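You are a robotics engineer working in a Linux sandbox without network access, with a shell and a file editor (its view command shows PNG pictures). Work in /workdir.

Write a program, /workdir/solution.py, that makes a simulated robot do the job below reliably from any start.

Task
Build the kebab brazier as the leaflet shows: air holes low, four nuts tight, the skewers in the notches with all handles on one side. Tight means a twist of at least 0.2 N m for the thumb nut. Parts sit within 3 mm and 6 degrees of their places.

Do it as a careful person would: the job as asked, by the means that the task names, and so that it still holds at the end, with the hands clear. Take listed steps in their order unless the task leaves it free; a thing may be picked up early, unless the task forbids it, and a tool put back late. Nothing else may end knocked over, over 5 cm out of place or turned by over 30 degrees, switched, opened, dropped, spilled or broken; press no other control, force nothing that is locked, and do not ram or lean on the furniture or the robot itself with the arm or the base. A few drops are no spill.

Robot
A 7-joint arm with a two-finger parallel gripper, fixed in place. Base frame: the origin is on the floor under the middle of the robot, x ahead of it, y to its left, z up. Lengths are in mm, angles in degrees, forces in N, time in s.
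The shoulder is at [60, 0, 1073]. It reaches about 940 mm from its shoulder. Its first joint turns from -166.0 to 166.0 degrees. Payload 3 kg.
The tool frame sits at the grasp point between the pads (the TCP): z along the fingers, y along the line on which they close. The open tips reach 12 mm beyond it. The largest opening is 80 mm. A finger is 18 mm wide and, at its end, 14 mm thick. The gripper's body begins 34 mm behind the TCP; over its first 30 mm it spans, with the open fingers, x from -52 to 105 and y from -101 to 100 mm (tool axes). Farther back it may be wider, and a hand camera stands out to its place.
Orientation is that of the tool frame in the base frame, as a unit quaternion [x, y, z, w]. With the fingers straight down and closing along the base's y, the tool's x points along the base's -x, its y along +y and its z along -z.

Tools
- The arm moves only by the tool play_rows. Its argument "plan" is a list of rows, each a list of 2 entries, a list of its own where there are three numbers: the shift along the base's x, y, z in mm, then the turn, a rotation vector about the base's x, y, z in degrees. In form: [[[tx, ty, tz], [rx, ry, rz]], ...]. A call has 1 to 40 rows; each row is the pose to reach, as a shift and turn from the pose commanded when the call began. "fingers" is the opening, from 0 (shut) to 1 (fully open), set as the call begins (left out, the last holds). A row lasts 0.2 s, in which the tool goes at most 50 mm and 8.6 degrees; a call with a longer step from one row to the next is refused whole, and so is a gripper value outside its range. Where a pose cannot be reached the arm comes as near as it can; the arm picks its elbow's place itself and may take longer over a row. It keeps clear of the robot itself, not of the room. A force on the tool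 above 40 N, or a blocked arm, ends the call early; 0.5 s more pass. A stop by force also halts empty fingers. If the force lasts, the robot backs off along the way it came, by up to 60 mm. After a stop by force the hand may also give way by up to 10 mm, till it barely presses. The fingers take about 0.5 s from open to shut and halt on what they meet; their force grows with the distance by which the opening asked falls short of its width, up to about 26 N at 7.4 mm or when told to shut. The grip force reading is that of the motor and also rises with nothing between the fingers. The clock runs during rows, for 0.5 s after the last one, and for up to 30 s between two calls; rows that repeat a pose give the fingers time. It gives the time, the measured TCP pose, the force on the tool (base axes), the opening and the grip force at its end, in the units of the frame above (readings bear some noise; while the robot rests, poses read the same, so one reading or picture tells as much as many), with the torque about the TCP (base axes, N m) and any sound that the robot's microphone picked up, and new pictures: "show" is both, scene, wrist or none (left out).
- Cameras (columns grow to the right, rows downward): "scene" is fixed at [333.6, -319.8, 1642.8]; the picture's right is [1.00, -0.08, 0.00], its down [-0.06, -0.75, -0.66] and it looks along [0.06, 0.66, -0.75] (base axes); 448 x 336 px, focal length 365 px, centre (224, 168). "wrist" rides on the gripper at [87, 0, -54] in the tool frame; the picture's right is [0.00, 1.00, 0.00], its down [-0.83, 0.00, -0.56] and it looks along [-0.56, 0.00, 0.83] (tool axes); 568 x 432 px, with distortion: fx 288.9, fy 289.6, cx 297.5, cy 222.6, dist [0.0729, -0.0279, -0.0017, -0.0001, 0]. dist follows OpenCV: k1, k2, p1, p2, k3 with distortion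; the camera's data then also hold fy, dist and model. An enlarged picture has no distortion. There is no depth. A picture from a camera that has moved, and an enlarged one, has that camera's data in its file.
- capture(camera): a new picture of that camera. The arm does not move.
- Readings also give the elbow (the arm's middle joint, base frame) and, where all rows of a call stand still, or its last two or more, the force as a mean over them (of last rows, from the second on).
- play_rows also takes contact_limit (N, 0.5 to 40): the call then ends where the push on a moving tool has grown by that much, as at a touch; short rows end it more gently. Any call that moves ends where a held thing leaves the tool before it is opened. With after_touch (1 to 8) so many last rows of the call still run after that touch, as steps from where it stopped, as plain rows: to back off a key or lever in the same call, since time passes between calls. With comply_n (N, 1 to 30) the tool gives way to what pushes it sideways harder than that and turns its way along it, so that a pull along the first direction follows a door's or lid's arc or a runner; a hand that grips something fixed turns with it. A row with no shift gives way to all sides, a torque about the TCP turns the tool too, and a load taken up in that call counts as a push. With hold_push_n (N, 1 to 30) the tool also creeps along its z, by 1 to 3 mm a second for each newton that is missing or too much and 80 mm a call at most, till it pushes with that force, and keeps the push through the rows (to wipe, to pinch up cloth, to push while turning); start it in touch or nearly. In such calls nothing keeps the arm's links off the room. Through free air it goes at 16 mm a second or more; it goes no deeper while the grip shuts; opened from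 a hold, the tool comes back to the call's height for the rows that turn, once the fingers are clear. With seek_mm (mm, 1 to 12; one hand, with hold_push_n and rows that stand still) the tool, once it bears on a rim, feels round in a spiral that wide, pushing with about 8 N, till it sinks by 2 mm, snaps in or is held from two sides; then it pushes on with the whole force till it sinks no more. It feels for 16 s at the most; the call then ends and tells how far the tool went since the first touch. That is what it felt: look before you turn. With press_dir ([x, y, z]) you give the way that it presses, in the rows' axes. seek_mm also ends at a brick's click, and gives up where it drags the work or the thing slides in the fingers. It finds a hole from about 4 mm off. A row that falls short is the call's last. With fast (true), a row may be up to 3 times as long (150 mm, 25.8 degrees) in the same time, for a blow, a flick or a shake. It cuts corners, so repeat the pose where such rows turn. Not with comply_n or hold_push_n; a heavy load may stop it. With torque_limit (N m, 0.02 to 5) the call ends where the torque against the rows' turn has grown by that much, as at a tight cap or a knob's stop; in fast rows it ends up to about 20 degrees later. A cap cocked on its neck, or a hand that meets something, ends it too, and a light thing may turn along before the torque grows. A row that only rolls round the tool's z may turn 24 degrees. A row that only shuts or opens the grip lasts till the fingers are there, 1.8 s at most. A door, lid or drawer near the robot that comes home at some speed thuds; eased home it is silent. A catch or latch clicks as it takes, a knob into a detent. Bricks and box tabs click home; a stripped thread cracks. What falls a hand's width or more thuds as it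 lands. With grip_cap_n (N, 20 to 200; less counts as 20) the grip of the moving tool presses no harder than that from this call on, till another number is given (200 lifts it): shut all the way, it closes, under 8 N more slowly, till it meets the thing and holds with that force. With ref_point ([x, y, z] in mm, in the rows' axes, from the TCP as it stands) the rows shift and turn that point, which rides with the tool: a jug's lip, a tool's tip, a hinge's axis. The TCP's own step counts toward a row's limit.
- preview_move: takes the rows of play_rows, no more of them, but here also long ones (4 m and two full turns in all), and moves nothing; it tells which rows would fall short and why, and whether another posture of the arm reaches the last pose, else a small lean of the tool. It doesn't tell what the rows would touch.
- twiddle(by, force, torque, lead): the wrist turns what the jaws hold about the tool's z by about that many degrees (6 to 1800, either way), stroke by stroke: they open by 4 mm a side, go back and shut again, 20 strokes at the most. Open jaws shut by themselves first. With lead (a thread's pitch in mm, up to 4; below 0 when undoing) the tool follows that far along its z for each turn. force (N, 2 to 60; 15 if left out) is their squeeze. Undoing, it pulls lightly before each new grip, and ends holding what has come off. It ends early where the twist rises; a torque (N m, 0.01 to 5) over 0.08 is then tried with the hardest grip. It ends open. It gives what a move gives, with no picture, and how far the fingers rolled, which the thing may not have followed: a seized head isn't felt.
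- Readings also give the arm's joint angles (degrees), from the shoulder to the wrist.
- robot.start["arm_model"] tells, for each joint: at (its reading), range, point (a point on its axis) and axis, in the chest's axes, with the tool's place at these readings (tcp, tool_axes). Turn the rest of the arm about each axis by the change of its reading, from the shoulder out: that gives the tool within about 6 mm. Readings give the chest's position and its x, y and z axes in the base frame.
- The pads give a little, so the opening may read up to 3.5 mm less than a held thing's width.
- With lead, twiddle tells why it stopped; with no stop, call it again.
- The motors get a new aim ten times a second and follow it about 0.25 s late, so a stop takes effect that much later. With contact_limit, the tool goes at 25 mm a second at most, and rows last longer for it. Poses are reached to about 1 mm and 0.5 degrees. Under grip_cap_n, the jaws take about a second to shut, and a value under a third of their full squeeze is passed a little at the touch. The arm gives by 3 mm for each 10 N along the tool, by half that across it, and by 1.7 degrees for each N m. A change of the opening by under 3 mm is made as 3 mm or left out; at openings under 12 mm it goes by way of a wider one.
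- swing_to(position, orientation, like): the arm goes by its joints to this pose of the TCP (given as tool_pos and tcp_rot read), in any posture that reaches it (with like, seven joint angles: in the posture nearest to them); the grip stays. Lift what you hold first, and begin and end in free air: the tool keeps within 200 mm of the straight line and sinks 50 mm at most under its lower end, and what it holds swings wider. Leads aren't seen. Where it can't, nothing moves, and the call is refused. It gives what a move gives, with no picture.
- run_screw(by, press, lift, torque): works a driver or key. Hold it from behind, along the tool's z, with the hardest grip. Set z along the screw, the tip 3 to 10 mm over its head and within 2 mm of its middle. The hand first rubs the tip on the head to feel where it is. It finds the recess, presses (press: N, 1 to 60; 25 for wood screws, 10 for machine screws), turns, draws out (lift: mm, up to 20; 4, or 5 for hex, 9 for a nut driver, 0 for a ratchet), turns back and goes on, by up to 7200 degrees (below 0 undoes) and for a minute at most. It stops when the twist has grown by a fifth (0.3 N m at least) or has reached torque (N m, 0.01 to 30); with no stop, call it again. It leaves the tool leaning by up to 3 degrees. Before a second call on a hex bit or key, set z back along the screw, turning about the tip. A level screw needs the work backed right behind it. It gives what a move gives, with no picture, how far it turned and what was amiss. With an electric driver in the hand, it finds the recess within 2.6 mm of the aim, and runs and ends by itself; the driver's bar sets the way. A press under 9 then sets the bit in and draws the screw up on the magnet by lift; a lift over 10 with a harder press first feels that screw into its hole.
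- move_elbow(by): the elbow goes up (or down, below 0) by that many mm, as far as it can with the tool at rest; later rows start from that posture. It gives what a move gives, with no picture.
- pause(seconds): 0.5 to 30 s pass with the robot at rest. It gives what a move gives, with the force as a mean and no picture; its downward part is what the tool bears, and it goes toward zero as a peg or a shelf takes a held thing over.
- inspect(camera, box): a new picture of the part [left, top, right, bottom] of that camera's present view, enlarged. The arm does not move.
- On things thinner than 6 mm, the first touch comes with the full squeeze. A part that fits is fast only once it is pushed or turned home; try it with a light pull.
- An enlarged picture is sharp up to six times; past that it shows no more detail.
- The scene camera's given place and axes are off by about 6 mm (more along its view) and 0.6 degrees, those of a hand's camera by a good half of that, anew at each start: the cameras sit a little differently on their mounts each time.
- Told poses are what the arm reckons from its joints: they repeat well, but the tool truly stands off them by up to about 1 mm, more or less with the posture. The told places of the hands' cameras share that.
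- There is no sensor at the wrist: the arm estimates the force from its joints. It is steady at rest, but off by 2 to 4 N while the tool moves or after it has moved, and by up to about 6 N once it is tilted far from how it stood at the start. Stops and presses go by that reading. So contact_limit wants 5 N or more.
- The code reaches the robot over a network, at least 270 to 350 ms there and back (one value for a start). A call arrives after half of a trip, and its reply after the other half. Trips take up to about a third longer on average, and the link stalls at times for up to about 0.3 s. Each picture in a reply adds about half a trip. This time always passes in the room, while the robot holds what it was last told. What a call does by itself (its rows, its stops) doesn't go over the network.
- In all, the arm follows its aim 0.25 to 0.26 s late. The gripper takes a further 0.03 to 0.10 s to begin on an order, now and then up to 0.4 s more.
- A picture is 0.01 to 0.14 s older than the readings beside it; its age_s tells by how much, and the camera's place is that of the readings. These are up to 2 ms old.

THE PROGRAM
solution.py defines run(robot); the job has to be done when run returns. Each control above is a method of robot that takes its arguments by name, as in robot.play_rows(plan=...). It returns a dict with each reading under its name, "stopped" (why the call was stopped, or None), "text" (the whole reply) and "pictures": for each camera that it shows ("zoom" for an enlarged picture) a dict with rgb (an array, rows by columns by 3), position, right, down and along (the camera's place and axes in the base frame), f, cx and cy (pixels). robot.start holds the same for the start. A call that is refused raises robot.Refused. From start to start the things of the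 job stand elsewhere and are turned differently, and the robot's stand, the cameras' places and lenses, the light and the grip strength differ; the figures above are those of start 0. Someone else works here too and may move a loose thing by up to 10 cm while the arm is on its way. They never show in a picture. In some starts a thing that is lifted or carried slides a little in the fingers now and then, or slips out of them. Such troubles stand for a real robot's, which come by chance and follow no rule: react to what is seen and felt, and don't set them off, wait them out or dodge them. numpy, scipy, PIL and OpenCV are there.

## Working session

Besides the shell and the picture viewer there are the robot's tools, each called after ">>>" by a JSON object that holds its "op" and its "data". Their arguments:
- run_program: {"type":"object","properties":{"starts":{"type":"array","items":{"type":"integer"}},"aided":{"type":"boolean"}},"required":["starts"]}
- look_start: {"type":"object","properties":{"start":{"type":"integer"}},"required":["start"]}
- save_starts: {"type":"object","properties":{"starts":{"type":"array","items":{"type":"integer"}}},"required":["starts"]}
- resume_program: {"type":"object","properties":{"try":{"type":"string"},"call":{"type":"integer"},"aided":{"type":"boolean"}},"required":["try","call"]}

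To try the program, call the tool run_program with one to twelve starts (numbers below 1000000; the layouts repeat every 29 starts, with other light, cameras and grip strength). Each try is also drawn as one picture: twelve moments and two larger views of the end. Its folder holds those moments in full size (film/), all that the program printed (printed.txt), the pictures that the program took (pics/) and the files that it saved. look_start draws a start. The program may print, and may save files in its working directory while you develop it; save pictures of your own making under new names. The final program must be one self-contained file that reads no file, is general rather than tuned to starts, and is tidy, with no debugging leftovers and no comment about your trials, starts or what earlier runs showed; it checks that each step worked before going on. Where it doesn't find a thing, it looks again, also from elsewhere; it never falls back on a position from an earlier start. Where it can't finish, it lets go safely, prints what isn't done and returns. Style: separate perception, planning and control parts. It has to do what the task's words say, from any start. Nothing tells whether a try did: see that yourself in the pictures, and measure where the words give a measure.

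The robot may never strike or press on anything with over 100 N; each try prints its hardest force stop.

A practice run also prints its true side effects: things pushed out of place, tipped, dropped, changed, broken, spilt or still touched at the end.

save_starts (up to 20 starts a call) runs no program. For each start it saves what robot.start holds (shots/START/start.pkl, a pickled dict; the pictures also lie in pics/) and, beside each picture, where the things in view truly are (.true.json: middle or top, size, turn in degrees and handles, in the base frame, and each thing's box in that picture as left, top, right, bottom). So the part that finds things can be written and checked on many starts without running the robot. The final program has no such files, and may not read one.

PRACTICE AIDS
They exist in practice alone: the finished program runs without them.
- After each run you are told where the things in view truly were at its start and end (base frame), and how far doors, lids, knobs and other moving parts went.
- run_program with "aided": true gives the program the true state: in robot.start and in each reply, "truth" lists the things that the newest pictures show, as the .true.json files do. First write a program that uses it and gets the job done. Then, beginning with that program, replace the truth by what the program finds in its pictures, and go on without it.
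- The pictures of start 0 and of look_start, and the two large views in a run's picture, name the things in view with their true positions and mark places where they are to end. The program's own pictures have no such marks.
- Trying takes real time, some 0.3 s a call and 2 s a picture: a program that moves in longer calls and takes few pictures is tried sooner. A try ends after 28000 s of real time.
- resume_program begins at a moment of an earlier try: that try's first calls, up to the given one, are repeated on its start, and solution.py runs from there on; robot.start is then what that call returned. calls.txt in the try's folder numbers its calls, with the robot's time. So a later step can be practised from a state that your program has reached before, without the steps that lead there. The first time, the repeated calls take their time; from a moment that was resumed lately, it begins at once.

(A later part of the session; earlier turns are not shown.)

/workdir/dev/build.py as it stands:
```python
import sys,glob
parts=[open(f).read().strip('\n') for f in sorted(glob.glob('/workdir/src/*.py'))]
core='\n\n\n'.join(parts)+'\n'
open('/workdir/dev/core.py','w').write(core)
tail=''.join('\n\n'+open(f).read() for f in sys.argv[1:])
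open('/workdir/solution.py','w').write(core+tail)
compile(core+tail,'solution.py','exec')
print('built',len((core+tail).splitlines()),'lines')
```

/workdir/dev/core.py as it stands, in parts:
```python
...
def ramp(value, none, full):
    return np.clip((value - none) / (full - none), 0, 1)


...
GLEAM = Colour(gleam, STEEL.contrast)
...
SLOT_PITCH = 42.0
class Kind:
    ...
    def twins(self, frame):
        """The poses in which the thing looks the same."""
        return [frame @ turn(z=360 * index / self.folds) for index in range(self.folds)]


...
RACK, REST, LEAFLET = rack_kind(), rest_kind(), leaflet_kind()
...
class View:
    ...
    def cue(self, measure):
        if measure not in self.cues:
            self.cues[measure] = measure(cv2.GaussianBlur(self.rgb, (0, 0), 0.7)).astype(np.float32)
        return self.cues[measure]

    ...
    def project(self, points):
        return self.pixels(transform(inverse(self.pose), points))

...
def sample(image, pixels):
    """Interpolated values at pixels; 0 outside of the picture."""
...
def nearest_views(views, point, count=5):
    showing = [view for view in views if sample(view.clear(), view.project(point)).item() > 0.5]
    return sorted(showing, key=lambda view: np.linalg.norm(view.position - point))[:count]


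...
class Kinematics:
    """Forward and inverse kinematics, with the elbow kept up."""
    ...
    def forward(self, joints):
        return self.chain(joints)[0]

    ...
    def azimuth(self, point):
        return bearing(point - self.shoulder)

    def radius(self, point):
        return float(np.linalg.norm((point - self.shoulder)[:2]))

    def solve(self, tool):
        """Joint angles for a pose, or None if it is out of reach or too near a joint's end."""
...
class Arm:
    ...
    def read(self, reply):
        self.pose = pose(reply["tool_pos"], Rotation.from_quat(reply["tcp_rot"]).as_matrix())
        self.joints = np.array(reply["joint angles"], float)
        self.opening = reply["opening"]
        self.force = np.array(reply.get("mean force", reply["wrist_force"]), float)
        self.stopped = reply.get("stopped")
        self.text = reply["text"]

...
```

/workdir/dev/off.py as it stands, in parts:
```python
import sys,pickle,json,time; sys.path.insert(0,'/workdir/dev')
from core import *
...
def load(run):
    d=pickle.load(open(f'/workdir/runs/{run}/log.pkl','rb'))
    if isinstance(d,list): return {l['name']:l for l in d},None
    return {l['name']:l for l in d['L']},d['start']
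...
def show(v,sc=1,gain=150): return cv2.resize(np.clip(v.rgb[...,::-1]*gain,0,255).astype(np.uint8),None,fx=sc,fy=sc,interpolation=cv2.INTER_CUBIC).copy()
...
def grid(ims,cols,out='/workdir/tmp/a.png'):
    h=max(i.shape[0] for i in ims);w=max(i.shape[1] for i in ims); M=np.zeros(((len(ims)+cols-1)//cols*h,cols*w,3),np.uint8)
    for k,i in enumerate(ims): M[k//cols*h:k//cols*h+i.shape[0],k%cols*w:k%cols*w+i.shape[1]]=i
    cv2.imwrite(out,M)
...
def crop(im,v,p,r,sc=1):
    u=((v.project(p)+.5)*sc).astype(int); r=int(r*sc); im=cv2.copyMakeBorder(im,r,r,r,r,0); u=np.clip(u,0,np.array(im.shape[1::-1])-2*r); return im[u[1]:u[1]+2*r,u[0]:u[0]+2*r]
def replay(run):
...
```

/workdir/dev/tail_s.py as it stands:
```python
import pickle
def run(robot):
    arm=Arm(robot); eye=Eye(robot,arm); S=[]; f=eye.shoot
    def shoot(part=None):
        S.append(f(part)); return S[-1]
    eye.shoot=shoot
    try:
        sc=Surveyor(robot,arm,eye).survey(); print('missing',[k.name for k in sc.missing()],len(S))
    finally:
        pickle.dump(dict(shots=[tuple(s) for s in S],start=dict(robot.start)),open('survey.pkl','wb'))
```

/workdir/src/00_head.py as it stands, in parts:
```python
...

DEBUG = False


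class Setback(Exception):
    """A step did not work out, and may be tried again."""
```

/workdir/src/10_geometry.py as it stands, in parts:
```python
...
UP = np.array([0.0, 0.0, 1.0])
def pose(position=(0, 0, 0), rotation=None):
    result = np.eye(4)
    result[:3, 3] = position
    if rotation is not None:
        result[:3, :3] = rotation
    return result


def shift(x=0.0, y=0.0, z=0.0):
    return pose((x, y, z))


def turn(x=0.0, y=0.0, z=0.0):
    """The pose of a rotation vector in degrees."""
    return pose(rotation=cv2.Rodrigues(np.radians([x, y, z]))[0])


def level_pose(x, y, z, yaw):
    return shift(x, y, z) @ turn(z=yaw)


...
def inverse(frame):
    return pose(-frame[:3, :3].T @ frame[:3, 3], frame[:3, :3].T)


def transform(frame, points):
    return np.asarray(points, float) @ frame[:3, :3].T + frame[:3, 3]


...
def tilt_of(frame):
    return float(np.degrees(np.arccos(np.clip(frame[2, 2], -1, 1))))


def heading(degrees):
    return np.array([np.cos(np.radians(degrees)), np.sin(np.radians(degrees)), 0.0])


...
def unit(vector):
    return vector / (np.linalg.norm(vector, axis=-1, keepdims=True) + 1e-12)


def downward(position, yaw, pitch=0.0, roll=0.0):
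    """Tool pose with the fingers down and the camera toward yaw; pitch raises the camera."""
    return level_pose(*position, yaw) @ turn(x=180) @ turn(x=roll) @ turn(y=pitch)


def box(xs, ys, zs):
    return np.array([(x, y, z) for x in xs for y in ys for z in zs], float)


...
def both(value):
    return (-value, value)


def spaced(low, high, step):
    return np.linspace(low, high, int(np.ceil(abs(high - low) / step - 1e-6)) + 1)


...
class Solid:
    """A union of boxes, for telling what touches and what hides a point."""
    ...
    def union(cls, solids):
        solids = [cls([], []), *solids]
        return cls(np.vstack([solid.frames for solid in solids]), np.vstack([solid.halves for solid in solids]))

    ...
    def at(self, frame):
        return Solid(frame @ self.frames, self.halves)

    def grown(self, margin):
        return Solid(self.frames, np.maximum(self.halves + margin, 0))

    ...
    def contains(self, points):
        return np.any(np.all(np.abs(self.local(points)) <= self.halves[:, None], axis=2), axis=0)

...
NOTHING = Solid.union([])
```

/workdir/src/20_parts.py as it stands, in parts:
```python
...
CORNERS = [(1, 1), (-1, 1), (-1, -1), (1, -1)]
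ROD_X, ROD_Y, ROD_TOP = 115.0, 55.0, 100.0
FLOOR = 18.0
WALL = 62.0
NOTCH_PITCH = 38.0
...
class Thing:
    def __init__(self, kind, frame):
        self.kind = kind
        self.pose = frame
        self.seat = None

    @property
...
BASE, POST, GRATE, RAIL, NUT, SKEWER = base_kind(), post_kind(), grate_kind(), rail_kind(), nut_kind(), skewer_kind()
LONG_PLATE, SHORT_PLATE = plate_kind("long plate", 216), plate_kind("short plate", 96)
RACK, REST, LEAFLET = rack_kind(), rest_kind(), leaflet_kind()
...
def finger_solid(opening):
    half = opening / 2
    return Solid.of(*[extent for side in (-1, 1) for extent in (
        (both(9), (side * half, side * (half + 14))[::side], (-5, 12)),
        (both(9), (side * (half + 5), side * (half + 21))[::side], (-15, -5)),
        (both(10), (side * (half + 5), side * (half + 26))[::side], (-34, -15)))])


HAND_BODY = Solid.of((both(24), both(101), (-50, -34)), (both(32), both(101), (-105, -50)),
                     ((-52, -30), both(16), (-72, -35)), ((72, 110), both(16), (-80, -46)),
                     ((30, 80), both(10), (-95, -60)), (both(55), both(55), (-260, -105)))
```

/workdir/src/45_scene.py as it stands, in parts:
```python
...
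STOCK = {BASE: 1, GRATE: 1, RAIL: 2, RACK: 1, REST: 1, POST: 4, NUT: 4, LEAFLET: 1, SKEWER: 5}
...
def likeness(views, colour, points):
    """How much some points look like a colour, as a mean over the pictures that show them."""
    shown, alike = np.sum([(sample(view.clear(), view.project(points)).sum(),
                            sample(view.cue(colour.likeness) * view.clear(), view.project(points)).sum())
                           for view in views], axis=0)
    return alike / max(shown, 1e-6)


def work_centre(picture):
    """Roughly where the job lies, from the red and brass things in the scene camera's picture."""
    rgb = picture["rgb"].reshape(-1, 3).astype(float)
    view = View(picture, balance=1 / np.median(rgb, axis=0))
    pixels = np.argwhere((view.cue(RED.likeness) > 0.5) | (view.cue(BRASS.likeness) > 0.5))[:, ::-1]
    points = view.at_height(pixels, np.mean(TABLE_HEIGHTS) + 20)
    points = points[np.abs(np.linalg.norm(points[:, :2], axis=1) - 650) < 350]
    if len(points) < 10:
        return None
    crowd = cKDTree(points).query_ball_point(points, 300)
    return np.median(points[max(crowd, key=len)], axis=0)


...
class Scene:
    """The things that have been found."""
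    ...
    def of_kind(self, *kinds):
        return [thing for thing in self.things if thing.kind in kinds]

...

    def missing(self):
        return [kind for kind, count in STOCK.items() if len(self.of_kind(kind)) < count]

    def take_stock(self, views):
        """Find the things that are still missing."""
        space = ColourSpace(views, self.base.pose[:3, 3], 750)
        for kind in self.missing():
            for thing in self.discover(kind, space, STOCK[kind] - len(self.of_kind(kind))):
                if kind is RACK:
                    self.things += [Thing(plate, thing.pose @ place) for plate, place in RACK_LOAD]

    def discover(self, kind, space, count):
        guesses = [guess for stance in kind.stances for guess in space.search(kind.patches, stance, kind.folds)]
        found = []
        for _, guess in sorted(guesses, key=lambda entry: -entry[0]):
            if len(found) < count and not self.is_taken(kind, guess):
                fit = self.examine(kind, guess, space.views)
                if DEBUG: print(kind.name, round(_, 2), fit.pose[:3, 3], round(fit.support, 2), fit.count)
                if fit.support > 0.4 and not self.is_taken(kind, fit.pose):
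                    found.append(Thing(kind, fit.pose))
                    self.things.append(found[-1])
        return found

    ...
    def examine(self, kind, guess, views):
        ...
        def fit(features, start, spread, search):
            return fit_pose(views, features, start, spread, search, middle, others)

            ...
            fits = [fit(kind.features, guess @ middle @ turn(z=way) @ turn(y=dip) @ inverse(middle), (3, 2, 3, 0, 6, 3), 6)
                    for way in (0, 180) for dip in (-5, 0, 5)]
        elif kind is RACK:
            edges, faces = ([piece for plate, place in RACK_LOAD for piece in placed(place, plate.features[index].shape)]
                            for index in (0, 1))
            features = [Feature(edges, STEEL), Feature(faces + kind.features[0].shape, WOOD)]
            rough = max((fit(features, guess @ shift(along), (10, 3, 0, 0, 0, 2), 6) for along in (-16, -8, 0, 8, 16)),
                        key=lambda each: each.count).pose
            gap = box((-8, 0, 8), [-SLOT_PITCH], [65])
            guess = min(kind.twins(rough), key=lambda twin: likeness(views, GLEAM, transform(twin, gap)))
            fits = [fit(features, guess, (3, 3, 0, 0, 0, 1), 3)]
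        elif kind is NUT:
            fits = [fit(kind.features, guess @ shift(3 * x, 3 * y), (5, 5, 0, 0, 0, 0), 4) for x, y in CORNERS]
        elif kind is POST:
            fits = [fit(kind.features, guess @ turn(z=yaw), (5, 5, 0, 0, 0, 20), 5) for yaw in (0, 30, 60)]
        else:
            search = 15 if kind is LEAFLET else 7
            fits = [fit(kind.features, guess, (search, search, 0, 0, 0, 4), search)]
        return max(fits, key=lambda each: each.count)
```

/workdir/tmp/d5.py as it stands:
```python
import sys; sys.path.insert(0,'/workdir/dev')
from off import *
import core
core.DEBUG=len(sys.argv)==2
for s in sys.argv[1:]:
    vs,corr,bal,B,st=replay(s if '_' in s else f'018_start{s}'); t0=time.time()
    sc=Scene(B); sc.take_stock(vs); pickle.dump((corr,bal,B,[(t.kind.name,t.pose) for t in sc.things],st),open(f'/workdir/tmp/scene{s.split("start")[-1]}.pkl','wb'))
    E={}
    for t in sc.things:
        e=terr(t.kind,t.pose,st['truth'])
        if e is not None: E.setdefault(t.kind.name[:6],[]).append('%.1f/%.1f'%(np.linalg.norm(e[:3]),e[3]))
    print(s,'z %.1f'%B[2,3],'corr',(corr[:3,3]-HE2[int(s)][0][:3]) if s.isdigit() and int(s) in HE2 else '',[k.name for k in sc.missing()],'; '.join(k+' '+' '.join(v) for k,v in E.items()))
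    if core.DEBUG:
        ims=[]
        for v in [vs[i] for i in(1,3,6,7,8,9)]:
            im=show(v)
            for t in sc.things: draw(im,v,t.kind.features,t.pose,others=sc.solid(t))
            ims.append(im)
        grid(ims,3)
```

View /workdir/start0/pics/000_scene.png

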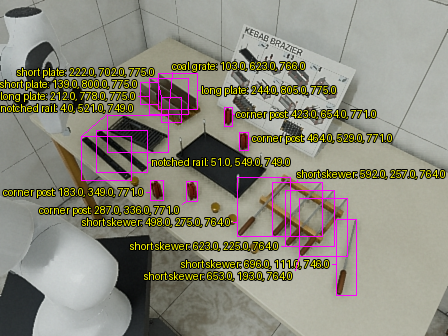

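```bash
cd /workdir && cat dev/tail_x.py dev/tail_e7.py tmp/e7.py; ls runs; python3 tmp/d5.py 4
```

```text
import pickle
LOG=open('out.txt','w'); L=[]
def P(*a): print(*a,file=LOG,flush=True)
np.set_printoptions(suppress=True,precision=2,linewidth=200)
class X:
    def __init__(s,robot):
        s.r=robot; s.arm=Arm(robot); s.k=s.arm.kinematics
        H=pickle.load(open('/workdir/tmp/HE2.pkl','rb'))[0]
        s.B=level_pose(H[2][0],H[2][1],740,H[2][3])
        import json
        s.T=json.load(open('/workdir/shots/0/pics/000_scene.true.json'))['things']
    def shot(s,name,box=None,cam='wrist'):
        rep=s.r.capture(camera=cam) if box is None else s.r.inspect(camera=cam,box=box)
        pic=list(rep['pictures'].values())[0]
        L.append(dict(name=name,pic=pic,tool=s.arm.pose.copy(),opening=s.arm.opening,q=s.arm.joints,truth=rep.get('truth')))
        cv2.imwrite(name+'.png',pic['rgb'][...,::-1]); pickle.dump(L,open('log.pkl','wb'))
        return rep.get('truth')
    def st(s,m):
        a=s.arm; P(m,'pos',transform(inverse(s.B),a.pose[:3,3]),'F',a.force,'o',a.opening,'stop',a.stopped)
    def best(s,c,want):
        c=[t for t in c if s.k.solve(t) is not None and s.k.solve(shift(z=60)@t) is not None]
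        return min(c,key=lambda t:abs(wrap(yaw_of(t)-s.k.azimuth(t[:3,3])-want)))
    def over(s,t,z=960):
        h=t.copy(); h[2,3]=z; s.arm.swing(h)
    def up(s,z=960):
        h=s.arm.aim.copy(); h[2,3]=z; s.arm.slide(h)
    def pick(s,g,w,name):
        s.over(g); s.arm.set_opening(w); s.arm.slide(shift(z=70)@g); s.shot(name+'_pre'); s.arm.slide(g,60); s.st(name+' down'); s.shot(name+'_at'); s.arm.set_opening(0); s.st('shut'); s.shot(name+'_shut'); s.up(); s.st('lifted'); s.shot(name+'_held')
    def put(s,t,clear,w,name):
        a=s.arm; s.over(t); a.slide(shift(z=clear+25)@t); s.shot(name+'_hover'); a.slide(shift(z=clear)@t,40); s.st('hover')
        a.slide(shift(z=-3)@t,25,contact_limit=6); s.st(name+' put'); P(a.text.split('\n')[0][:300]); s.shot(name+'_in')
        a.set_opening(w); s.up(); s.shot(name+'_after')
def named(x,n): return [t for t in x.T if t['name']==n]
def job(x,t,name,grips,places,clear,w,wo,zooms,leans=(0,)):
    O=level_pose(*t['centre'][:2],t['foot_top_z'][0],t['yaw'])
    for G,lean in product(grips,leans):
        ok=lambda T:x.k.solve(T) is not None and x.k.solve(shift(z=159)@T) is not None
        gs=[O@turn(x=lean)@turn(z=f)@G for f in(0,180) if ok(O@turn(x=lean)@turn(z=f)@G)]
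        ps=[x.B@p@turn(z=f)@G for p in places for f in(0,180) if ok(x.B@p@turn(z=f)@G)]
        if gs and ps: break
    x.pick(gs[0],w,name)
    for i,z in enumerate(zooms): x.shot(name+'_z%d'%i,z)
    x.put(ps[0],clear,wo,name)
HE0=nudge(pickle.load(open('/workdir/tmp/HE2.pkl','rb'))[0][0])
def nut_at(x,p):
    for k in range(2):
        x.arm.swing(downward(np.array([p[0],p[1],900.])-heading(225)*40,225,34)); x.shot('nl')
        v=View(L[-1]['pic'],HE0); m=((v.rgb[...,1]-v.rgb[...,2])/(v.rgb[...,1]+v.rgb[...,2]+12)>.25).astype(np.uint8)
        m=cv2.morphologyEx(m,cv2.MORPH_CLOSE,np.ones((9,9)))
        n,lab,st,cen=cv2.connectedComponentsWithStats(m); c=[v.at_height([cen[i]],764)[0] for i in range(1,n) if st[i,4]>200]
        p=min(c,key=lambda q:np.linalg.norm(q[:2]-p[:2]))
    P('nut',p); return p
import pickle
LOG=open('out.txt','w'); L=[]
def P(*a): print(*a,file=LOG,flush=True)
np.set_printoptions(suppress=True,precision=1,linewidth=200)
def run(robot):
    a=Arm(robot); k=a.kinematics; T=robot.start['truth']
    def shot(name):
        rep=robot.capture(camera='wrist'); pic=rep['pictures']['wrist']
        L.append(dict(name=name,pic=pic,tool=a.pose.copy(),opening=a.opening,q=a.joints,truth=rep.get('truth'))); return rep['truth']
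    def grasp(t):
        n=t['name']; z=t['foot_top_z'][0]
        O=level_pose(*t['centre'][:2],z,t['yaw'])
        G,sym,w={'corner post':(downward((0,0,56),0),90,40),'long plate':(downward((27,0,56),0),180,20),'short plate':(downward((0,0,56),0),180,20),'coal grate':(downward((0,0,48),0),180,28),'notched rail':(downward((0,0,20),0),180,24),'short skewer':(None,0,30)}[n]
        if G is None:
            if t['tilt']>0: return None,0
            c=[level_pose(*t['centre'],t['yaw']+90)@downward((-70,0,5),f) for f in(180,0)]
        else: c=[O@turn(z=f)@G for f in range(0,360,sym)]
        c=[g for g in c if k.solve(g) is not None and k.solve(shift(z=960-g[2,3])@g) is not None]
        return (min(c,key=lambda t:abs(wrap(yaw_of(t)-k.azimuth(t[:3,3])-180))) if c else None),w
    def near(TT,t):
        c=[q for q in TT if q['name']==t['name']]
        return min(c,key=lambda q:np.linalg.norm(np.array(q['centre'])-t['centre'])) if c else None
    az=np.mean([k.azimuth(np.array(t['centre'])) for t in T if t['name'] in('coal grate',)])-24
    for i,t in enumerate(T):
        if t['name'] not in('corner post','long plate','short plate','coal grate','notched rail','short skewer'): continue
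        name=t['name'].replace(' ','')+str(i)
        ok=False
        for rep in range(2):
            g,w=grasp(t)
            if g is None: break
            a.swing(shift(z=960-g[2,3])@g); a.set_opening(w); ok=True
            for h in (960-g[2,3],110,60,25):
                a.slide(shift(z=h)@g); q=near(shot(name+'_h%d'%h),t)
                if q is None or np.linalg.norm(np.array(q['centre'])-t['centre'])>3:
                    P(name,'moved, seen at h',h,t['centre'],t['yaw'],q and (q['centre'],q['yaw'])); ok=False; a.slide(shift(z=960-g[2,3])@g); t=q or t; break
            if ok: break
        if not ok: continue
        a.slide(g,60); a.set_opening(0); o=a.opening; rel=[]
        def note(m):
            q=near(shot(name+'_'+m),dict(name=t['name'],centre=a.pose[:3,3]))
            rel.append((m,a.opening,q and transform(inverse(a.pose),q['centre']).round().tolist(),q and q['tilt'],a.stopped)); return a.stopped or a.opening<o-1
        top=shift(z=960-g[2,3])@g
        lost=note('shut')
        if not lost: a.slide(top); lost=note('up')
        if not lost: a.swing(downward(k.shoulder+heading(az)*550-[0,0,100],az+180)); lost=note('far')
        if not lost: a.swing(top); lost=note('back')
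        if not lost: a.slide(shift(z=25)@g); lost=note('low')
        if not lost: a.slide(shift(z=-2)@g,25,contact_limit=6)
        else: P('LOST',a.text[-300:])
        P(name,rel); a.set_opening(w); h=a.aim.copy(); h[2,3]=960; a.slide(h)
        if lost: P(near(shot(name+'_lost'),t))
    pickle.dump(dict(L=L,start=dict(robot.start)),open('log.pkl','wb'))
import glob,ast,numpy as np
for f in sorted(glob.glob('017_*/out.txt')):
    n=0
    print(f)
    for l in open(f):
        if "[('shut'" not in l: print('  ',l.strip()[:300]); continue
        name,r=l.split(' ',1); r=ast.literal_eval(r); n+=1
        p=[q[2] for q in r if q[2]]
        if len(r)<5 or np.ptp(p,axis=0).max()>1.5 or len(set(q[3] for q in r if q[2]))>1: print('  ',name,[(q[0],q[1],q[2],q[3]) for q in r])
    print('  n',n)
002_start1
003_start0
004_start0
005_start0
006_start0
007_start0
008_start0
008_start1
008_start10
008_start14
008_start15
008_start2
008_start5
008_start7
009_start0
010_start0
011_start0
012_start0
013_start0
014_start0
015_start0
016_start0
017_start1
017_start10
017_start14
017_start15
017_start2
017_start3
017_start5
017_start7
018_start0
018_start1
018_start2
018_start3
018_start4
018_start5
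018_start6
018_start7
018_start8
018_start9
grate 0.81 [207.06 576.32 740.85] 0.73 303
rail 0.93 [111.49 456.91 740.85] 0.94 375
rail 0.9 [158.68 496.68 740.85] 0.94 422
rack 0.68 [353.06 666.86 740.85] 0.62 948
skewer rest 0.53 [761.17 249.78 740.85] 0.52 472
post 0.67 [406.39 327.11 740.85] 0.79 150
post 0.6 [318.36 388.51 740.85] 0.83 169
post 0.6 [545.53 531.89 740.85] 0.89 178
post 0.59 [493.64 163.29 740.85] 0.74 130
nut 0.87 [612.94 497.58 740.85] 0.82 113
nut 0.81 [347.58 452.78 740.85] 0.79 88
nut 0.64 [544.11 122.48 740.85] 0.67 96
nut 0.57 [546.15  27.97 740.85] 0.65 50
leaflet 0.69 [719.13 484.99 740.85] 0.87 345
skewer 0.84 [835.34 192.45 764.85] 0.84 310
skewer 0.84 [813.64  57.99 744.31] 0.85 197
skewer 0.82 [683.42 280.84 765.61] 0.8 357
skewer 0.8 [721.05 258.59 764.73] 0.84 352
skewer 0.75 [734.96 145.55 760.32] 0.82 358
4 z 740.9 corr  [] grate 2.7/-0.5; rail 1.7/0.1 1.3/-0.1; long p 1.8/-0.1 41.7/-0.1; short  84.2/-0.1 84.4/-0.1; post 0.9/-0.2 1.7/1.3 1.0/1.3 1.1/-1.1; skewer 1.9/-0.3 2.2/-0.3 2.2/-0.5 1.2/-0.3 2.3/0.2
```

```bash
cd /workdir && cat > tmp/r1.py <<'EOF'
import sys; sys.path.insert(0,'/workdir/dev')
from off import *
ims=[]
for s in range(10):
    vs,corr,bal,B,st=replay(f'018_start{s}')
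    c,b,B,T,st=pickle.load(open(f'tmp/scene{s}.pkl','rb'))
    R=[p for n,p in T if n=='rack'][0]
    sh=[t['centre'] for t in st['truth'] if t['name']=='short plate']
    if transform(inverse(R),sh[0])[1]>0: R=R@turn(z=180)
    out=[]
    for side in (-1,1):
        n=[];
        for v in nearest_views(vs,R[:3,3],7):
            pts=box(np.arange(-12,12.1,2),[side*42],[65]); P=transform(R,pts); px=v.project(P)
            d=unit(px[-1]-px[0]); nr=np.array([-d[1],d[0]])
            steps=np.arange(-3,3.1,.5)
            g=sample(v.cue(gleam),px[:,None]+nr*steps[:,None]).mean(0).max()
            pts2=box(np.r_[np.arange(-60,-24,4),np.arange(24,60,4)],[side*42],[65]); px2=v.project(transform(R,pts2))
            g2=sample(v.cue(gleam),px2[:,None]+nr*steps[:,None]).mean(0).max()
            n.append('%.2f/%.2f'%(g,g2))
        out.append(' '.join(n))
    print(s,'short:',out[0],'\n   long:',out[1])
    if s in(4,7):
        for v in nearest_views(vs,R[:3,3],4): ims.append(crop(show(v,3),v,transform(R,(0,0,40)),70,3))
grid(ims,4)
EOF
python3 tmp/r1.py
```

```text
0 short: 0.04/1.00 0.17/1.00 0.41/0.56 0.00/0.10 0.86/0.50 0.00/0.41 0.50/0.47 
   long: 1.00/1.00 0.23/0.13 0.00/0.00 0.00/0.00 0.54/0.40 0.18/0.38 0.00/0.00
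1 short: 0.00/1.00 0.87/1.00 0.00/0.50 0.84/0.85 0.54/0.93 0.00/0.50 0.10/1.00 
   long: 1.00/1.00 0.10/0.09 0.00/0.00 0.00/0.04 0.00/0.03 0.00/0.00 0.00/0.00
2 short: 0.38/0.75 0.87/1.00 0.99/1.00 0.10/0.35 0.79/1.00 0.00/0.50 0.03/0.50 
   long: 1.00/1.00 0.66/0.32 0.00/0.10 0.00/0.00 0.23/0.18 0.00/0.08 0.18/0.11
3 short: 0.05/1.00 0.89/1.00 0.24/0.89 0.00/0.28 0.25/0.99 0.65/0.50 
   long: 1.00/1.00 0.11/0.31 0.00/0.01 0.00/0.42 0.47/0.01 0.00/0.00
4 short: 0.01/0.09 0.79/1.00 0.00/0.00 0.99/1.00 0.08/0.99 0.00/0.00 0.45/0.50 
   long: 1.00/1.00 0.31/0.20 0.00/0.11 0.00/0.00 0.14/0.10 0.00/0.50 0.79/0.46
5 short: 0.00/0.29 0.72/0.99 0.80/1.00 0.17/0.96 0.00/0.00 
   long: 1.00/1.00 0.62/0.37 0.00/0.00 0.00/0.06 0.00/0.32
6 short: 0.01/0.66 0.23/1.00 0.06/0.21 0.38/1.00 0.99/0.97 0.84/1.00 0.25/0.50 
   long: 1.00/1.00 0.00/0.00 0.00/0.06 0.39/0.55 0.00/0.07 0.00/0.02 0.00/0.30
7 short: 0.00/1.00 0.00/0.00 0.00/0.50 0.50/1.00 0.00/0.50 0.44/0.99 0.37/0.99 
   long: 1.00/1.00 0.00/0.50 0.00/0.00 0.00/0.15 0.93/0.49 0.00/0.08 0.00/0.00
8 short: 0.02/1.00 0.00/0.39 0.02/0.00 0.77/1.00 1.00/0.50 0.77/0.95 0.19/0.97 
   long: 1.00/1.00 0.00/0.00 0.00/0.45 0.24/0.11 0.22/0.35 0.28/0.23 0.00/0.11
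9 short: 0.00/1.00 0.26/1.00 0.27/0.50 0.89/0.87 0.16/1.00 0.00/0.26 0.00/0.39 
   long: 1.00/1.00 0.30/0.13 0.00/0.00 0.00/0.00 0.00/0.00 0.00/0.00 0.00/0.00
```

View /workdir/tmp/a.png

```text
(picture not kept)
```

```bash
cd /workdir && python3 - <<'EOF'
import re
p='src/45_scene.py'; s=open(p).read()
s=s.replace('''            gap = box((-8, 0, 8), [-SLOT_PITCH], [65])
            guess = min(kind.twins(rough), key=lambda twin: likeness(views, GLEAM, transform(twin, gap)))
''','''            guess = max(kind.twins(rough), key=lambda twin: break_in_edge(views, twin @ shift(0, -SLOT_PITCH, 65)))
''')
s=s.replace('''def work_centre(''','''def break_in_edge(views, frame):
    """How much the gleaming edge along a frame's x fades at the origin, as between two plates."""
    gap, flanks = (transform(frame, box(xs, (-1, 0, 1), [0])) for xs in (spaced(-8, 8, 4), (-40, -32, -24, 24, 32, 40)))
    return likeness(views, GLEAM, flanks) - likeness(views, GLEAM, gap)


def work_centre(''')
open(p,'w').write(s)
EOF
python3 dev/build.py dev/tail_s.py && cat > tmp/r2.py <<'EOF'
import sys; sys.path.insert(0,'/workdir/dev')
from off import *
for s in range(10):
    vs,corr,bal,B,st=replay(f'018_start{s}')
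    c,b,B,T,st=pickle.load(open(f'tmp/scene{s}.pkl','rb'))
    R=[p for n,p in T if n=='rack'][0]
    sh=[t['centre'] for t in st['truth'] if t['name']=='short plate']
    if transform(inverse(R),sh[0])[1]>0: R=R@turn(z=180)
    print(s,[round(break_in_edge(nearest_views(vs,R[:3,3]),t@shift(0,-42,65)),2) for t in RACK.twins(R)])
EOF
python3 tmp/r2.py; python3 tmp/d5.py 4 5 | cut -c1-300
```

```text
built 1137 lines
0 [np.float32(0.88), np.float32(-0.03)]
1 [np.float32(0.87), np.float32(0.03)]
2 [np.float32(0.75), np.float32(-0.02)]
3 [np.float32(0.92), np.float32(-0.14)]
4 [np.float32(0.29), np.float32(0.02)]
5 [np.float32(0.55), np.float32(-0.03)]
6 [np.float32(0.51), np.float32(0.0)]
7 [np.float32(0.83), np.float32(0.04)]
8 [np.float32(0.56), np.float32(-0.09)]
9 [np.float32(0.56), np.float32(0.1)]
4 z 740.9 corr  [] grate 2.7/-0.5; rail 1.7/0.1 1.3/-0.1; long p 1.5/-0.1 0.9/-0.1; short  1.1/-0.1 1.0/-0.1; post 0.9/-0.2 1.7/1.3 1.0/1.3 1.1/-1.1; skewer 1.9/-0.3 2.2/-0.3 2.2/-0.5 1.2/-0.3 2.3/0.2
5 z 740.3 corr [ 0.16 -0.68 -0.88] [] grate 0.8/-0.5; rail 1.0/0.3 1.1/-0.4; long p 0.5/0.0 0.4/0.0; short  0.4/0.0 0.3/0.0; post 0.8/0.3 0.6/-1.7 0.7/0.4 0.6/0.7; skewer 4.5/1.1 1.0/-0.1 1.2/0.1 1.5/-0.2 1.5/-0.2
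```

```bash
cd /workdir && df -h . | tail -1; du -sh runs; ls runs/018_start0 runs/018_start0/pics | head -50; cat runs/018_start0/pics/$(ls runs/018_start0/pics | grep json | head -3 | tail -1); head -20 runs/018_start0/calls.txt; grep -h -i -E "twiddle|twist|roll" runs/01[345]_start0/out.txt | cut -c1-420 | head -14
```

```text
/dev/vda        252G  3.1G   79G   4% /
1.6G	runs
runs/018_start0:
calls.txt
film
film.png
pics
printed.txt
solution.py
survey.pkl

runs/018_start0/pics:
000_scene.json
000_scene.png
000_wrist.json
000_wrist.png
003_wrist.json
003_wrist.png
007_wrist.json
007_wrist.png
010_wrist.json
010_wrist.png
015_wrist.json
015_wrist.png
018_wrist.json
018_wrist.png
022_wrist.json
022_wrist.png
026_wrist.json
026_wrist.png
030_wrist.json
030_wrist.png
034_wrist.json
034_wrist.png
037_wrist.json
037_wrist.png
041_wrist.json
041_wrist.png
045_wrist.json
045_wrist.png
048_wrist.json
048_wrist.png
{"position": [186.2, 516.9, 1150.5], "right": [-0.97, 0.2432, 0.0005], "down": [0.2322, 0.9253, 0.2999], "along": [0.0725, 0.291, -0.954], "f": 288.9, "cx": 297.5, "cy": 222.6, "fy": 289.6, "dist": [0.0729, -0.0279, -0.0017, -0.0001, 0], "model": "radial", "age_s": 0.02}1 2.9 s swing_to
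2 4.3 s pause
3 4.6 s capture
4 6.4 s swing_to
5 7.8 s pause
6 8.1 s capture
7 9.9 s swing_to
8 11.2 s pause
9 11.5 s capture
10 15.4 s swing_to
11 16.8 s pause
12 17.2 s capture
13 19.9 s swing_to
14 21.3 s pause
15 21.6 s capture
16 23.9 s swing_to
17 25.3 s pause
18 25.8 s capture
19 27.9 s swing_to
20 29.2 s pause
fingers rolled: 1010.0
{'stopped': None, 'clock': 545.3, 'tool_pos': [259.6, 493.8, 856.0], 'tcp_rot': [0.544, 0.839, 0.005, 0.001], 'wrist_force': [3.2, 1.3, 0.0], 'mean force': [3.01, 1.29, 0.06], 'torque': [-0.23, 0.24, -0.03], 'opening': 39.3, 'gripper_force': 0.0, 'joint angles': [103.0, 21.5, -33.6, 130.6, 21.6, 32.7, 118.8], 'elbow': [63.8, 184.9, 1341.9], 'chest position': [0.0, 0.1, 1073.0], 'chest axes': [[1.0, 0.0, 0.0], [0.0, 1
fingers rolled: 900.0
{'stopped': None, 'clock': 605.6, 'tool_pos': [260.0, 493.5, 853.2], 'tcp_rot': [0.549, 0.836, -0.001, -0.001], 'wrist_force': [2.5, 0.5, -1.0], 'mean force': [2.33, 0.57, -0.7], 'torque': [-0.06, 0.22, 0.17], 'opening': 40.2, 'gripper_force': 0.0, 'joint angles': [103.3, 22.2, -33.9, 130.2, 22.8, 33.4, 118.6], 'elbow': [63.1, 188.0, 1340.0], 'chest position': [0.0, 0.1, 1073.0], 'chest axes': [[1.0, 0.0, 0.0], [0.0,
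tw pos [114.6   55.92 112.3 ] F [1.93 0.25 0.11] o 39.8 stop the twist at the wrist rose to the torque asked for
fingers rolled: 307.0
stopped: the twist at the wrist rose to the torque asked for
{'stopped': 'the twist at the wrist rose to the torque asked for', 'clock': 649.0, 'tool_pos': [259.2, 493.0, 852.3], 'tcp_rot': [0.728, -0.685, 0.001, 0.001], 'wrist_force': [2.0, 0.2, 0.2], 'mean force': [1.93, 0.25, 0.11], 'torque': [-0.13, 0.15, -0.13], 'opening': 39.8, 'gripper_force': 0.2, 'joint angles': [61.3, 18.4, 6.5, 131.0, -4.2, 31.0, -22.5], 'elbow': [137.1, 160.0, 1347.1], 'chest position': [0.0, 0.1, 
0.3 the twist at the wrist rose to the torque asked for 82.0 4 0]]
fingers rolled: 82.0
stopped: the twist at the wrist rose to the torque asked for
fingers rolled: 180.0
fingers rolled: 180.0
```

```bash
cd /workdir && cat > src/55_grips.py <<'EOF'
# ----------------------------------------------------------------------------
# Planning: the leaflet's steps, and the ways to take each thing
# ----------------------------------------------------------------------------

POST_TOP = FLOOR + WALL
SKEWER_OFFSET = 23.5
STEPS = [(POST, [shift(ROD_X * x, ROD_Y * y, FLOOR) for x, y in CORNERS]),
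         (LONG_PLATE, [shift(0, y, FLOOR) for y in both(ROD_Y)]),
         (SHORT_PLATE, [level_pose(x, 0, FLOOR, 90) for x in both(ROD_X)]),
         (GRATE, [shift(0, 0, FLOOR)]),
         (RAIL, [shift(0, y, POST_TOP) for y in both(ROD_Y)]),
         (NUT, [shift(ROD_X * x, ROD_Y * y, POST_TOP + 6) for x, y in CORNERS]),
         (SKEWER, [level_pose(NOTCH_PITCH * notch, -SKEWER_OFFSET, POST_TOP + 9, 90) for notch in range(-2, 3)])]

Grip = namedtuple("Grip", "tool width cost")


def grips(width, spots, pitches=(0,), rolls=(0,), yaws=(0,)):
    """Grips in a thing's own frame: each spot (x, z, cost) with each lean of the tool."""
    return [Grip(downward((x, 0, z), yaw, pitch, roll), width, cost + abs(pitch) / 5 + abs(roll) / 2)
            for (x, z, cost), pitch, roll, yaw in product(spots, pitches, rolls, yaws)]


GRIPS = {POST: grips(22, [(0, 55, 0)], (0, 15, -15, 30, 45)),
         LONG_PLATE: grips(3, [(27, 54, 0), (0, 54, 3), (-27, 54, 6)], (0, 15)),
         SHORT_PLATE: grips(3, [(0, 56, 0)], (0, 15)),
         GRATE: grips(8, [(0, 47, 0)], (0, 15, 30)),
         RAIL: grips(6, [(0, 20, 0)], (0, 15, 30)),
         NUT: grips(26, [(0, 26, 0)], (0, 15, -15, 30, 45)),
         SKEWER: grips(16, [(-70, 4.5, 0), (-70, 6.5, 2), (-90, 6.5, 8)], (0, 15, -15, 30), (0, 10, -10, 20, -20), (0, 180))
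         + grips(5, [(0, 8.5, 10), (40, 8.5, 14)], (0, 20), (0,), (0, 180))}


def can_finish(kind, grip):
    """A nut can only be screwed down by a tool that stands on its axis."""
    return kind is not NUT or grip.tool[2, 2] < -0.999
EOF
cat > src/60_planner.py <<'EOF'
# ----------------------------------------------------------------------------
# Planning: which thing to take, how, and by what way
# ----------------------------------------------------------------------------

Hold = namedtuple("Hold", "frame tool opening cost")
Plan = namedtuple("Plan", "thing grip pick place seat cost")


class Obstacles:
    """The table and the things on it."""

    HORIZON = 15.0

    def __init__(self, scene, *without):
        self.points = np.vstack([thing.skin for thing in scene.things if thing not in without])
        self.table = scene.table

    def gap(self, solid, with_table=True):
        corners = np.vstack(solid.corners())
        near = np.all((self.points > corners.min(0) - self.HORIZON) & (self.points < corners.max(0) + self.HORIZON), axis=1)
        return min(solid.gap(self.points[near]), corners[:, 2].min() - self.table if with_table else np.inf, self.HORIZON)


def lowest(solid):
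    return min(corners[:, 2].min() for corners in solid.corners())


class Planner:
    CRUISE = 135.0
    PICK_SLACKS = (20.0, 15.0, 10.0)
    RELEASE_SLACKS = (13.0, 9.0)

    def __init__(self, kinematics, scene):
        self.kinematics = kinematics
        self.scene = scene

    def aloft(self, tool, load=NOTHING, height=CRUISE):
        """The pose straight over another in which hand and load clear all that stands on the table."""
        solid = (HAND_BODY + finger_solid(40) + load).at(tool)
        return shift(z=self.scene.table + height - lowest(solid)) @ tool

    def strain(self, tool):
        """How near a pose takes the arm to its limits; None if beyond them."""
        joints = self.kinematics.solve(tool)
        if joints is None:
            return None
        inside = np.minimum(joints - self.kinematics.limits[:, 0], self.kinematics.limits[:, 1] - joints)
        return 3 * ramp(inside, 2.5 * Kinematics.JOINT_MARGIN, 0).sum() + 5 * ramp(self.kinematics.slack(tool), 15, 0)

    def try_hold(self, kind, frame, grip, obstacles, slacks):
        """The hand on a thing that lies at a pose, if it gets there from above."""
        tool = frame @ grip.tool
        above = self.aloft(tool, kind.solid.at(inverse(grip.tool)))
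        if min(self.kinematics.slack(tool), self.kinematics.slack(above)) < 0:
            return None
        way = [tool, shift(z=25) @ tool]
        body = obstacles.gap(Solid.union(HAND_BODY.at(each) for each in way + [above]))
        if body < 3:
            return None
        gaps = {slack: obstacles.gap(Solid.union(finger_solid(grip.width + slack).at(each) for each in way))
                for slack in slacks}
        slack = max(slacks, key=lambda each: min(gaps[each], each / 2) + each / 100)
        if gaps[slack] < 0.5:
            return None
        strains = [self.strain(tool), self.strain(above)]
        if None in strains:
            return None
        cost = max(strains) + 6 * ramp(body, 10, 3) + 6 * ramp(gaps[slack], 4, 0.5)
        return Hold(frame, tool, grip.width + slack, cost)

    def hold(self, kind, frame, grip, obstacles, slacks, leans=(0,)):
        """The best hold on any of a thing's twins; a plate may lean a little in its slot."""
        best = None
        for lean, twin in product(leans, kind.twins(frame)):
            if best is None or best.cost > max(abs(lean), 0.5):
                hold = self.try_hold(kind, twin @ turn(x=lean), grip, obstacles, slacks)
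                if hold is not None and (best is None or hold.cost + abs(lean) < best.cost):
                    best = hold._replace(cost=hold.cost + abs(lean))
        return best

    def pick(self, thing, grip, obstacles):
        leans = (0, 2.5, -2.5, 5, -5) if thing.carrier is not None and thing.carrier.kind is RACK else (0,)
        return self.hold(thing.kind, thing.pose, grip, obstacles, self.PICK_SLACKS, leans)

    def direct(self, things, seats):
        """The best way to take one of the things straight to one of the seats, or None."""
        kind, around, best = things[0].kind, Obstacles(self.scene), None
        burdens = [50.0 * self.is_covered(thing) for thing in things]
        for grip in sorted((grip for grip in GRIPS[kind] if can_finish(kind, grip)), key=lambda each: each.cost):
            if best is not None and grip.cost + 2 >= best.cost:
                break
            picks = [(self.pick(thing, grip, around), thing, burden) for thing, burden in zip(things, burdens)]
            picks = [(hold.cost + burden, hold, thing) for hold, thing, burden in picks if hold is not None]
            if not picks:
                continue
            cost, pick, thing = min(picks, key=lambda entry: entry[0])
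            rest = Obstacles(self.scene, thing)
            for seat in seats:
                place = self.hold(kind, self.scene.base.pose @ seat, grip, rest, self.RELEASE_SLACKS)
                if place is not None and (best is None or grip.cost + cost + place.cost < best.cost):
                    best = Plan(thing, grip, pick, place, seat, grip.cost + cost + place.cost)
        return best

    def is_covered(self, thing):
        """Whether another thing lies over it."""
        over = Solid.union(thing.solid.grown(-2).at(shift(z=height)) for height in (12, 24, 36))
        return any(over.contains(other.skin).any() for other in self.scene.things
                   if other is not thing and other.kind not in (BASE, RACK, REST, LEAFLET)
                   and np.linalg.norm(other.centre - thing.centre) < 250)

    def route(self, joints, goal, load, opening):
        """The stops of a way through free air."""
        hand, obstacles = HAND_BODY + finger_solid(opening) + load, Obstacles(self.scene)
        start = self.kinematics.forward(joints)
        needed = min(10.0, obstacles.gap(hand.at(start)) - 2, obstacles.gap(hand.at(goal)) - 2)

        def is_free(stops):
            postures = [joints] + [self.kinematics.solve(stop) for stop in stops]
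            if any(posture is None for posture in postures):
                return False
            return all(obstacles.gap(hand.at(self.kinematics.forward(first + share * (second - first)))) >= needed
                       for first, second in zip(postures, postures[1:])
                       for share in spaced(0, 1, 5 / max(np.abs(second - first).max(), 5)))

        def drawn_in(tool, rise):
            inward = max(self.kinematics.radius(tool[:3, 3]) - 580, 0) * heading(self.kinematics.azimuth(tool[:3, 3]))
            return pose(rise * UP - inward) @ tool

        for stops in ([goal], [drawn_in(goal, 40), goal], [drawn_in(start, 40), goal],
                      *[[drawn_in(start, rise), drawn_in(goal, rise), goal] for rise in (40, 110, 190)]):
            if is_free(stops):
                return stops
        raise Setback("there is no free way for the arm")
EOF
python3 - <<'EOF'
p='src/20_parts.py'; s=open(p).read()
s=s.replace('''    def __init__(self, kind, frame):
        self.kind = kind
        self.pose = frame
        self.seat = None
''','''    """One thing; its carrier is the base or the rack, if it sits in one of them."""

    def __init__(self, kind, frame, carrier=None):
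        self.kind = kind
        self.pose = frame
        self.carrier = carrier
''')
open(p,'w').write(s)
p='src/45_scene.py'; s=open(p).read()
s=s.replace("Thing(plate, thing.pose @ place) for","Thing(plate, thing.pose @ place, thing) for")
s=s.replace("                if DEBUG: print(kind.name, round(_, 2), fit.pose[:3, 3], round(fit.support, 2), fit.count)\n","")
s=s.replace('''    def missing(self):''','''    def riders(self, carrier):
        return [thing for thing in self.things if thing.carrier is carrier]

    def move(self, thing, frame):
        for rider in self.riders(thing):
            rider.pose = frame @ inverse(thing.pose) @ rider.pose
        thing.pose = frame

    def missing(self):''')
open(p,'w').write(s)
p='src/00_head.py'; s=open(p).read()
s=s.replace("DEBUG = False\n\n\n","\n")
open(p,'w').write(s)
EOF
cat src/00_head.py; python3 dev/build.py && cat > tmp/p1.py <<'EOF'
import sys; sys.path.insert(0,'/workdir/dev')
from off import *
KINDS={k.name:k for k in list(STOCK)+[LONG_PLATE,SHORT_PLATE]}
def mkscene(s):
    c,b,B,T,st=pickle.load(open(f'/workdir/tmp/scene{s}.pkl','rb'))
    sc=Scene(B); rack=None
    for n,p in T[1:]:
        sc.things.append(Thing(KINDS[n],p,rack if 'plate' in n else None))
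        if n=='rack': rack=sc.things[-1]
    return sc,st
def gd(g): 
    return '(%d,%d) t%d'%(g.tool[0,3],g.tool[2,3],180-tilt_of(g.tool))
if __name__=='__main__':
  for s in sys.argv[1:]:
    sc,st=mkscene(s); k=Kinematics(st); pl=Planner(k,sc); q=np.array(st['joint angles']); out=[]; t0=time.time()
    for kind,seats in STEPS:
        seats=list(seats); o=[]
        while seats:
            loose=[t for t in sc.of_kind(kind) if t.carrier is not sc.base]
            p=pl.direct(loose,seats)
            if p is None:
                o.append('NONE r=%s'%[int(k.radius(t.centre)) for t in loose])
                for t,x in zip(loose,seats): t.pose=sc.base.pose@x; t.carrier=sc.base
                break
            load=kind.solid.at(inverse(p.grip.tool))
            try:
                r1=pl.route(q,pl.aloft(p.pick.tool),NOTHING,60); sc.things.remove(p.thing)
                r2=pl.route(k.solve(pl.aloft(p.pick.tool,load)),pl.aloft(p.place.tool,load),load,p.grip.width)
            except Setback as e: r1=r2=[]; 
            q=k.solve(pl.aloft(p.place.tool))
            if p.thing not in sc.things: sc.things.append(p.thing)
            p.thing.pose=p.place.frame; p.thing.carrier=sc.base; seats=[x for x in seats if x is not p.seat]
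            o.append('%.0f'%p.cost+(' '+gd(p.grip) if p.grip.cost else '')+(' R%d%d'%(len(r1),len(r2)) if len(r1)*len(r2)!=1 else ''))
        out.append(kind.name[:5]+': '+', '.join(o))
    print(s,'%.0fs'%(time.time()-t0),' | '.join(out))
EOF
python3 tmp/d5.py 0 1 2 3 6 7 8 9 >/dev/null; python3 tmp/p1.py 0 1 2 3 4 5 6 7 8 9
```

```text
"""Builds the kebab brazier of the leaflet. Lengths are in mm, angles in degrees, forces in N."""

from collections import namedtuple
from itertools import product

import cv2
import numpy as np
from scipy.ndimage import gaussian_filter1d, minimum_filter1d
from scipy.spatial import cKDTree
from scipy.spatial.transform import Rotation


class Setback(Exception):
    """A step did not work out, and may be tried again."""
built 1305 lines
0 3s post: 3, 3, 3, 5 (0,55) t14 | long : 0, 7 | short: 1, 7 | grate: 0 | rail: 2, 2 | nut: 0, 0, 0, 0 | skewe: 0, 2, 3, 3 (-70,6) t0, 8 (-70,6) t0
1 3s post: 3, 3, 3, 5 (0,55) t14 | long : 0, 8 | short: 1, 1 | grate: 0 | rail: 2, 2 | nut: 0, 0, 0, 4 | skewe: 2, 0, 4, 14 (-90,6) t0, 15 (-90,6) t0
2 3s post: 3, 3, 3, 3 | long : 0, 0 | short: 1, 1 | grate: 0 | rail: 2, 2 | nut: 0, 1, 5, NONE r=[718] | skewe: 3, 2, 0, 7 (-70,6) t0, NONE r=[733]
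3 3s post: 3, 3, 3, 5 (0,55) t14 | long : 2, NONE r=[841] | short: 1, 7 | grate: 0 | rail: 2, 2 | nut: 0, 0, 0, 0 | skewe: 2, 2, 0, 11 (0,8) t0, NONE r=[627]
4 3s post: 3, 3, 3, 3 | long : 0, 0 | short: 1, 1 | grate: 0 | rail: 2, 2 | nut: 0, 0, NONE r=[743, 536] | skewe: 0, 0, 3, 9 (-70,6) t0, NONE r=[683]
5 3s post: 3, 3, 4, 5 | long : 0, 0 | short: 1, 1 | grate: 0 | rail: 2, 2 | nut: 0, 0, 1, NONE r=[492] | skewe: 0, 4, 0, 7 (-70,6) t0, NONE r=[804]
6 4s post: 3, 3, 3, 4 | long : 0, 0 | short: 1, 1 | grate: 0 | rail: 2, 2 | nut: 0, 0, 0, NONE r=[557] | skewe: 0, 3, 0, 17 (40,8) t0, NONE r=[681]
7 4s post: 3, 3, 3, 3 | long : 0, 2 | short: 1, 1 | grate: 0 | rail: 2, 2 | nut: 0, 0, 0, 5 | skewe: 3, 6 (-70,4) t14, 14 (40,8) t0, 19 (40,8) t0, NONE r=[817]
8 2s post: 3, 3, 7 (0,55) t30, NONE r=[804] | long : 0, 7 | short: 1, 1 | grate: 0 | rail: 2, 2 | nut: 0, 0, NONE r=[808, 578] | skewe: 0, 0, 2, 3 (-70,6) t0, 7 (-70,6) t0
9 3s post: 3, 3, 3, 3 | long : 0, 5 | short: 1, 1 | grate: 0 | rail: 2, 2 | nut: 0, 0, 0, NONE r=[815] | skewe: 3, 3, 0, NONE r=[719, 852]
```

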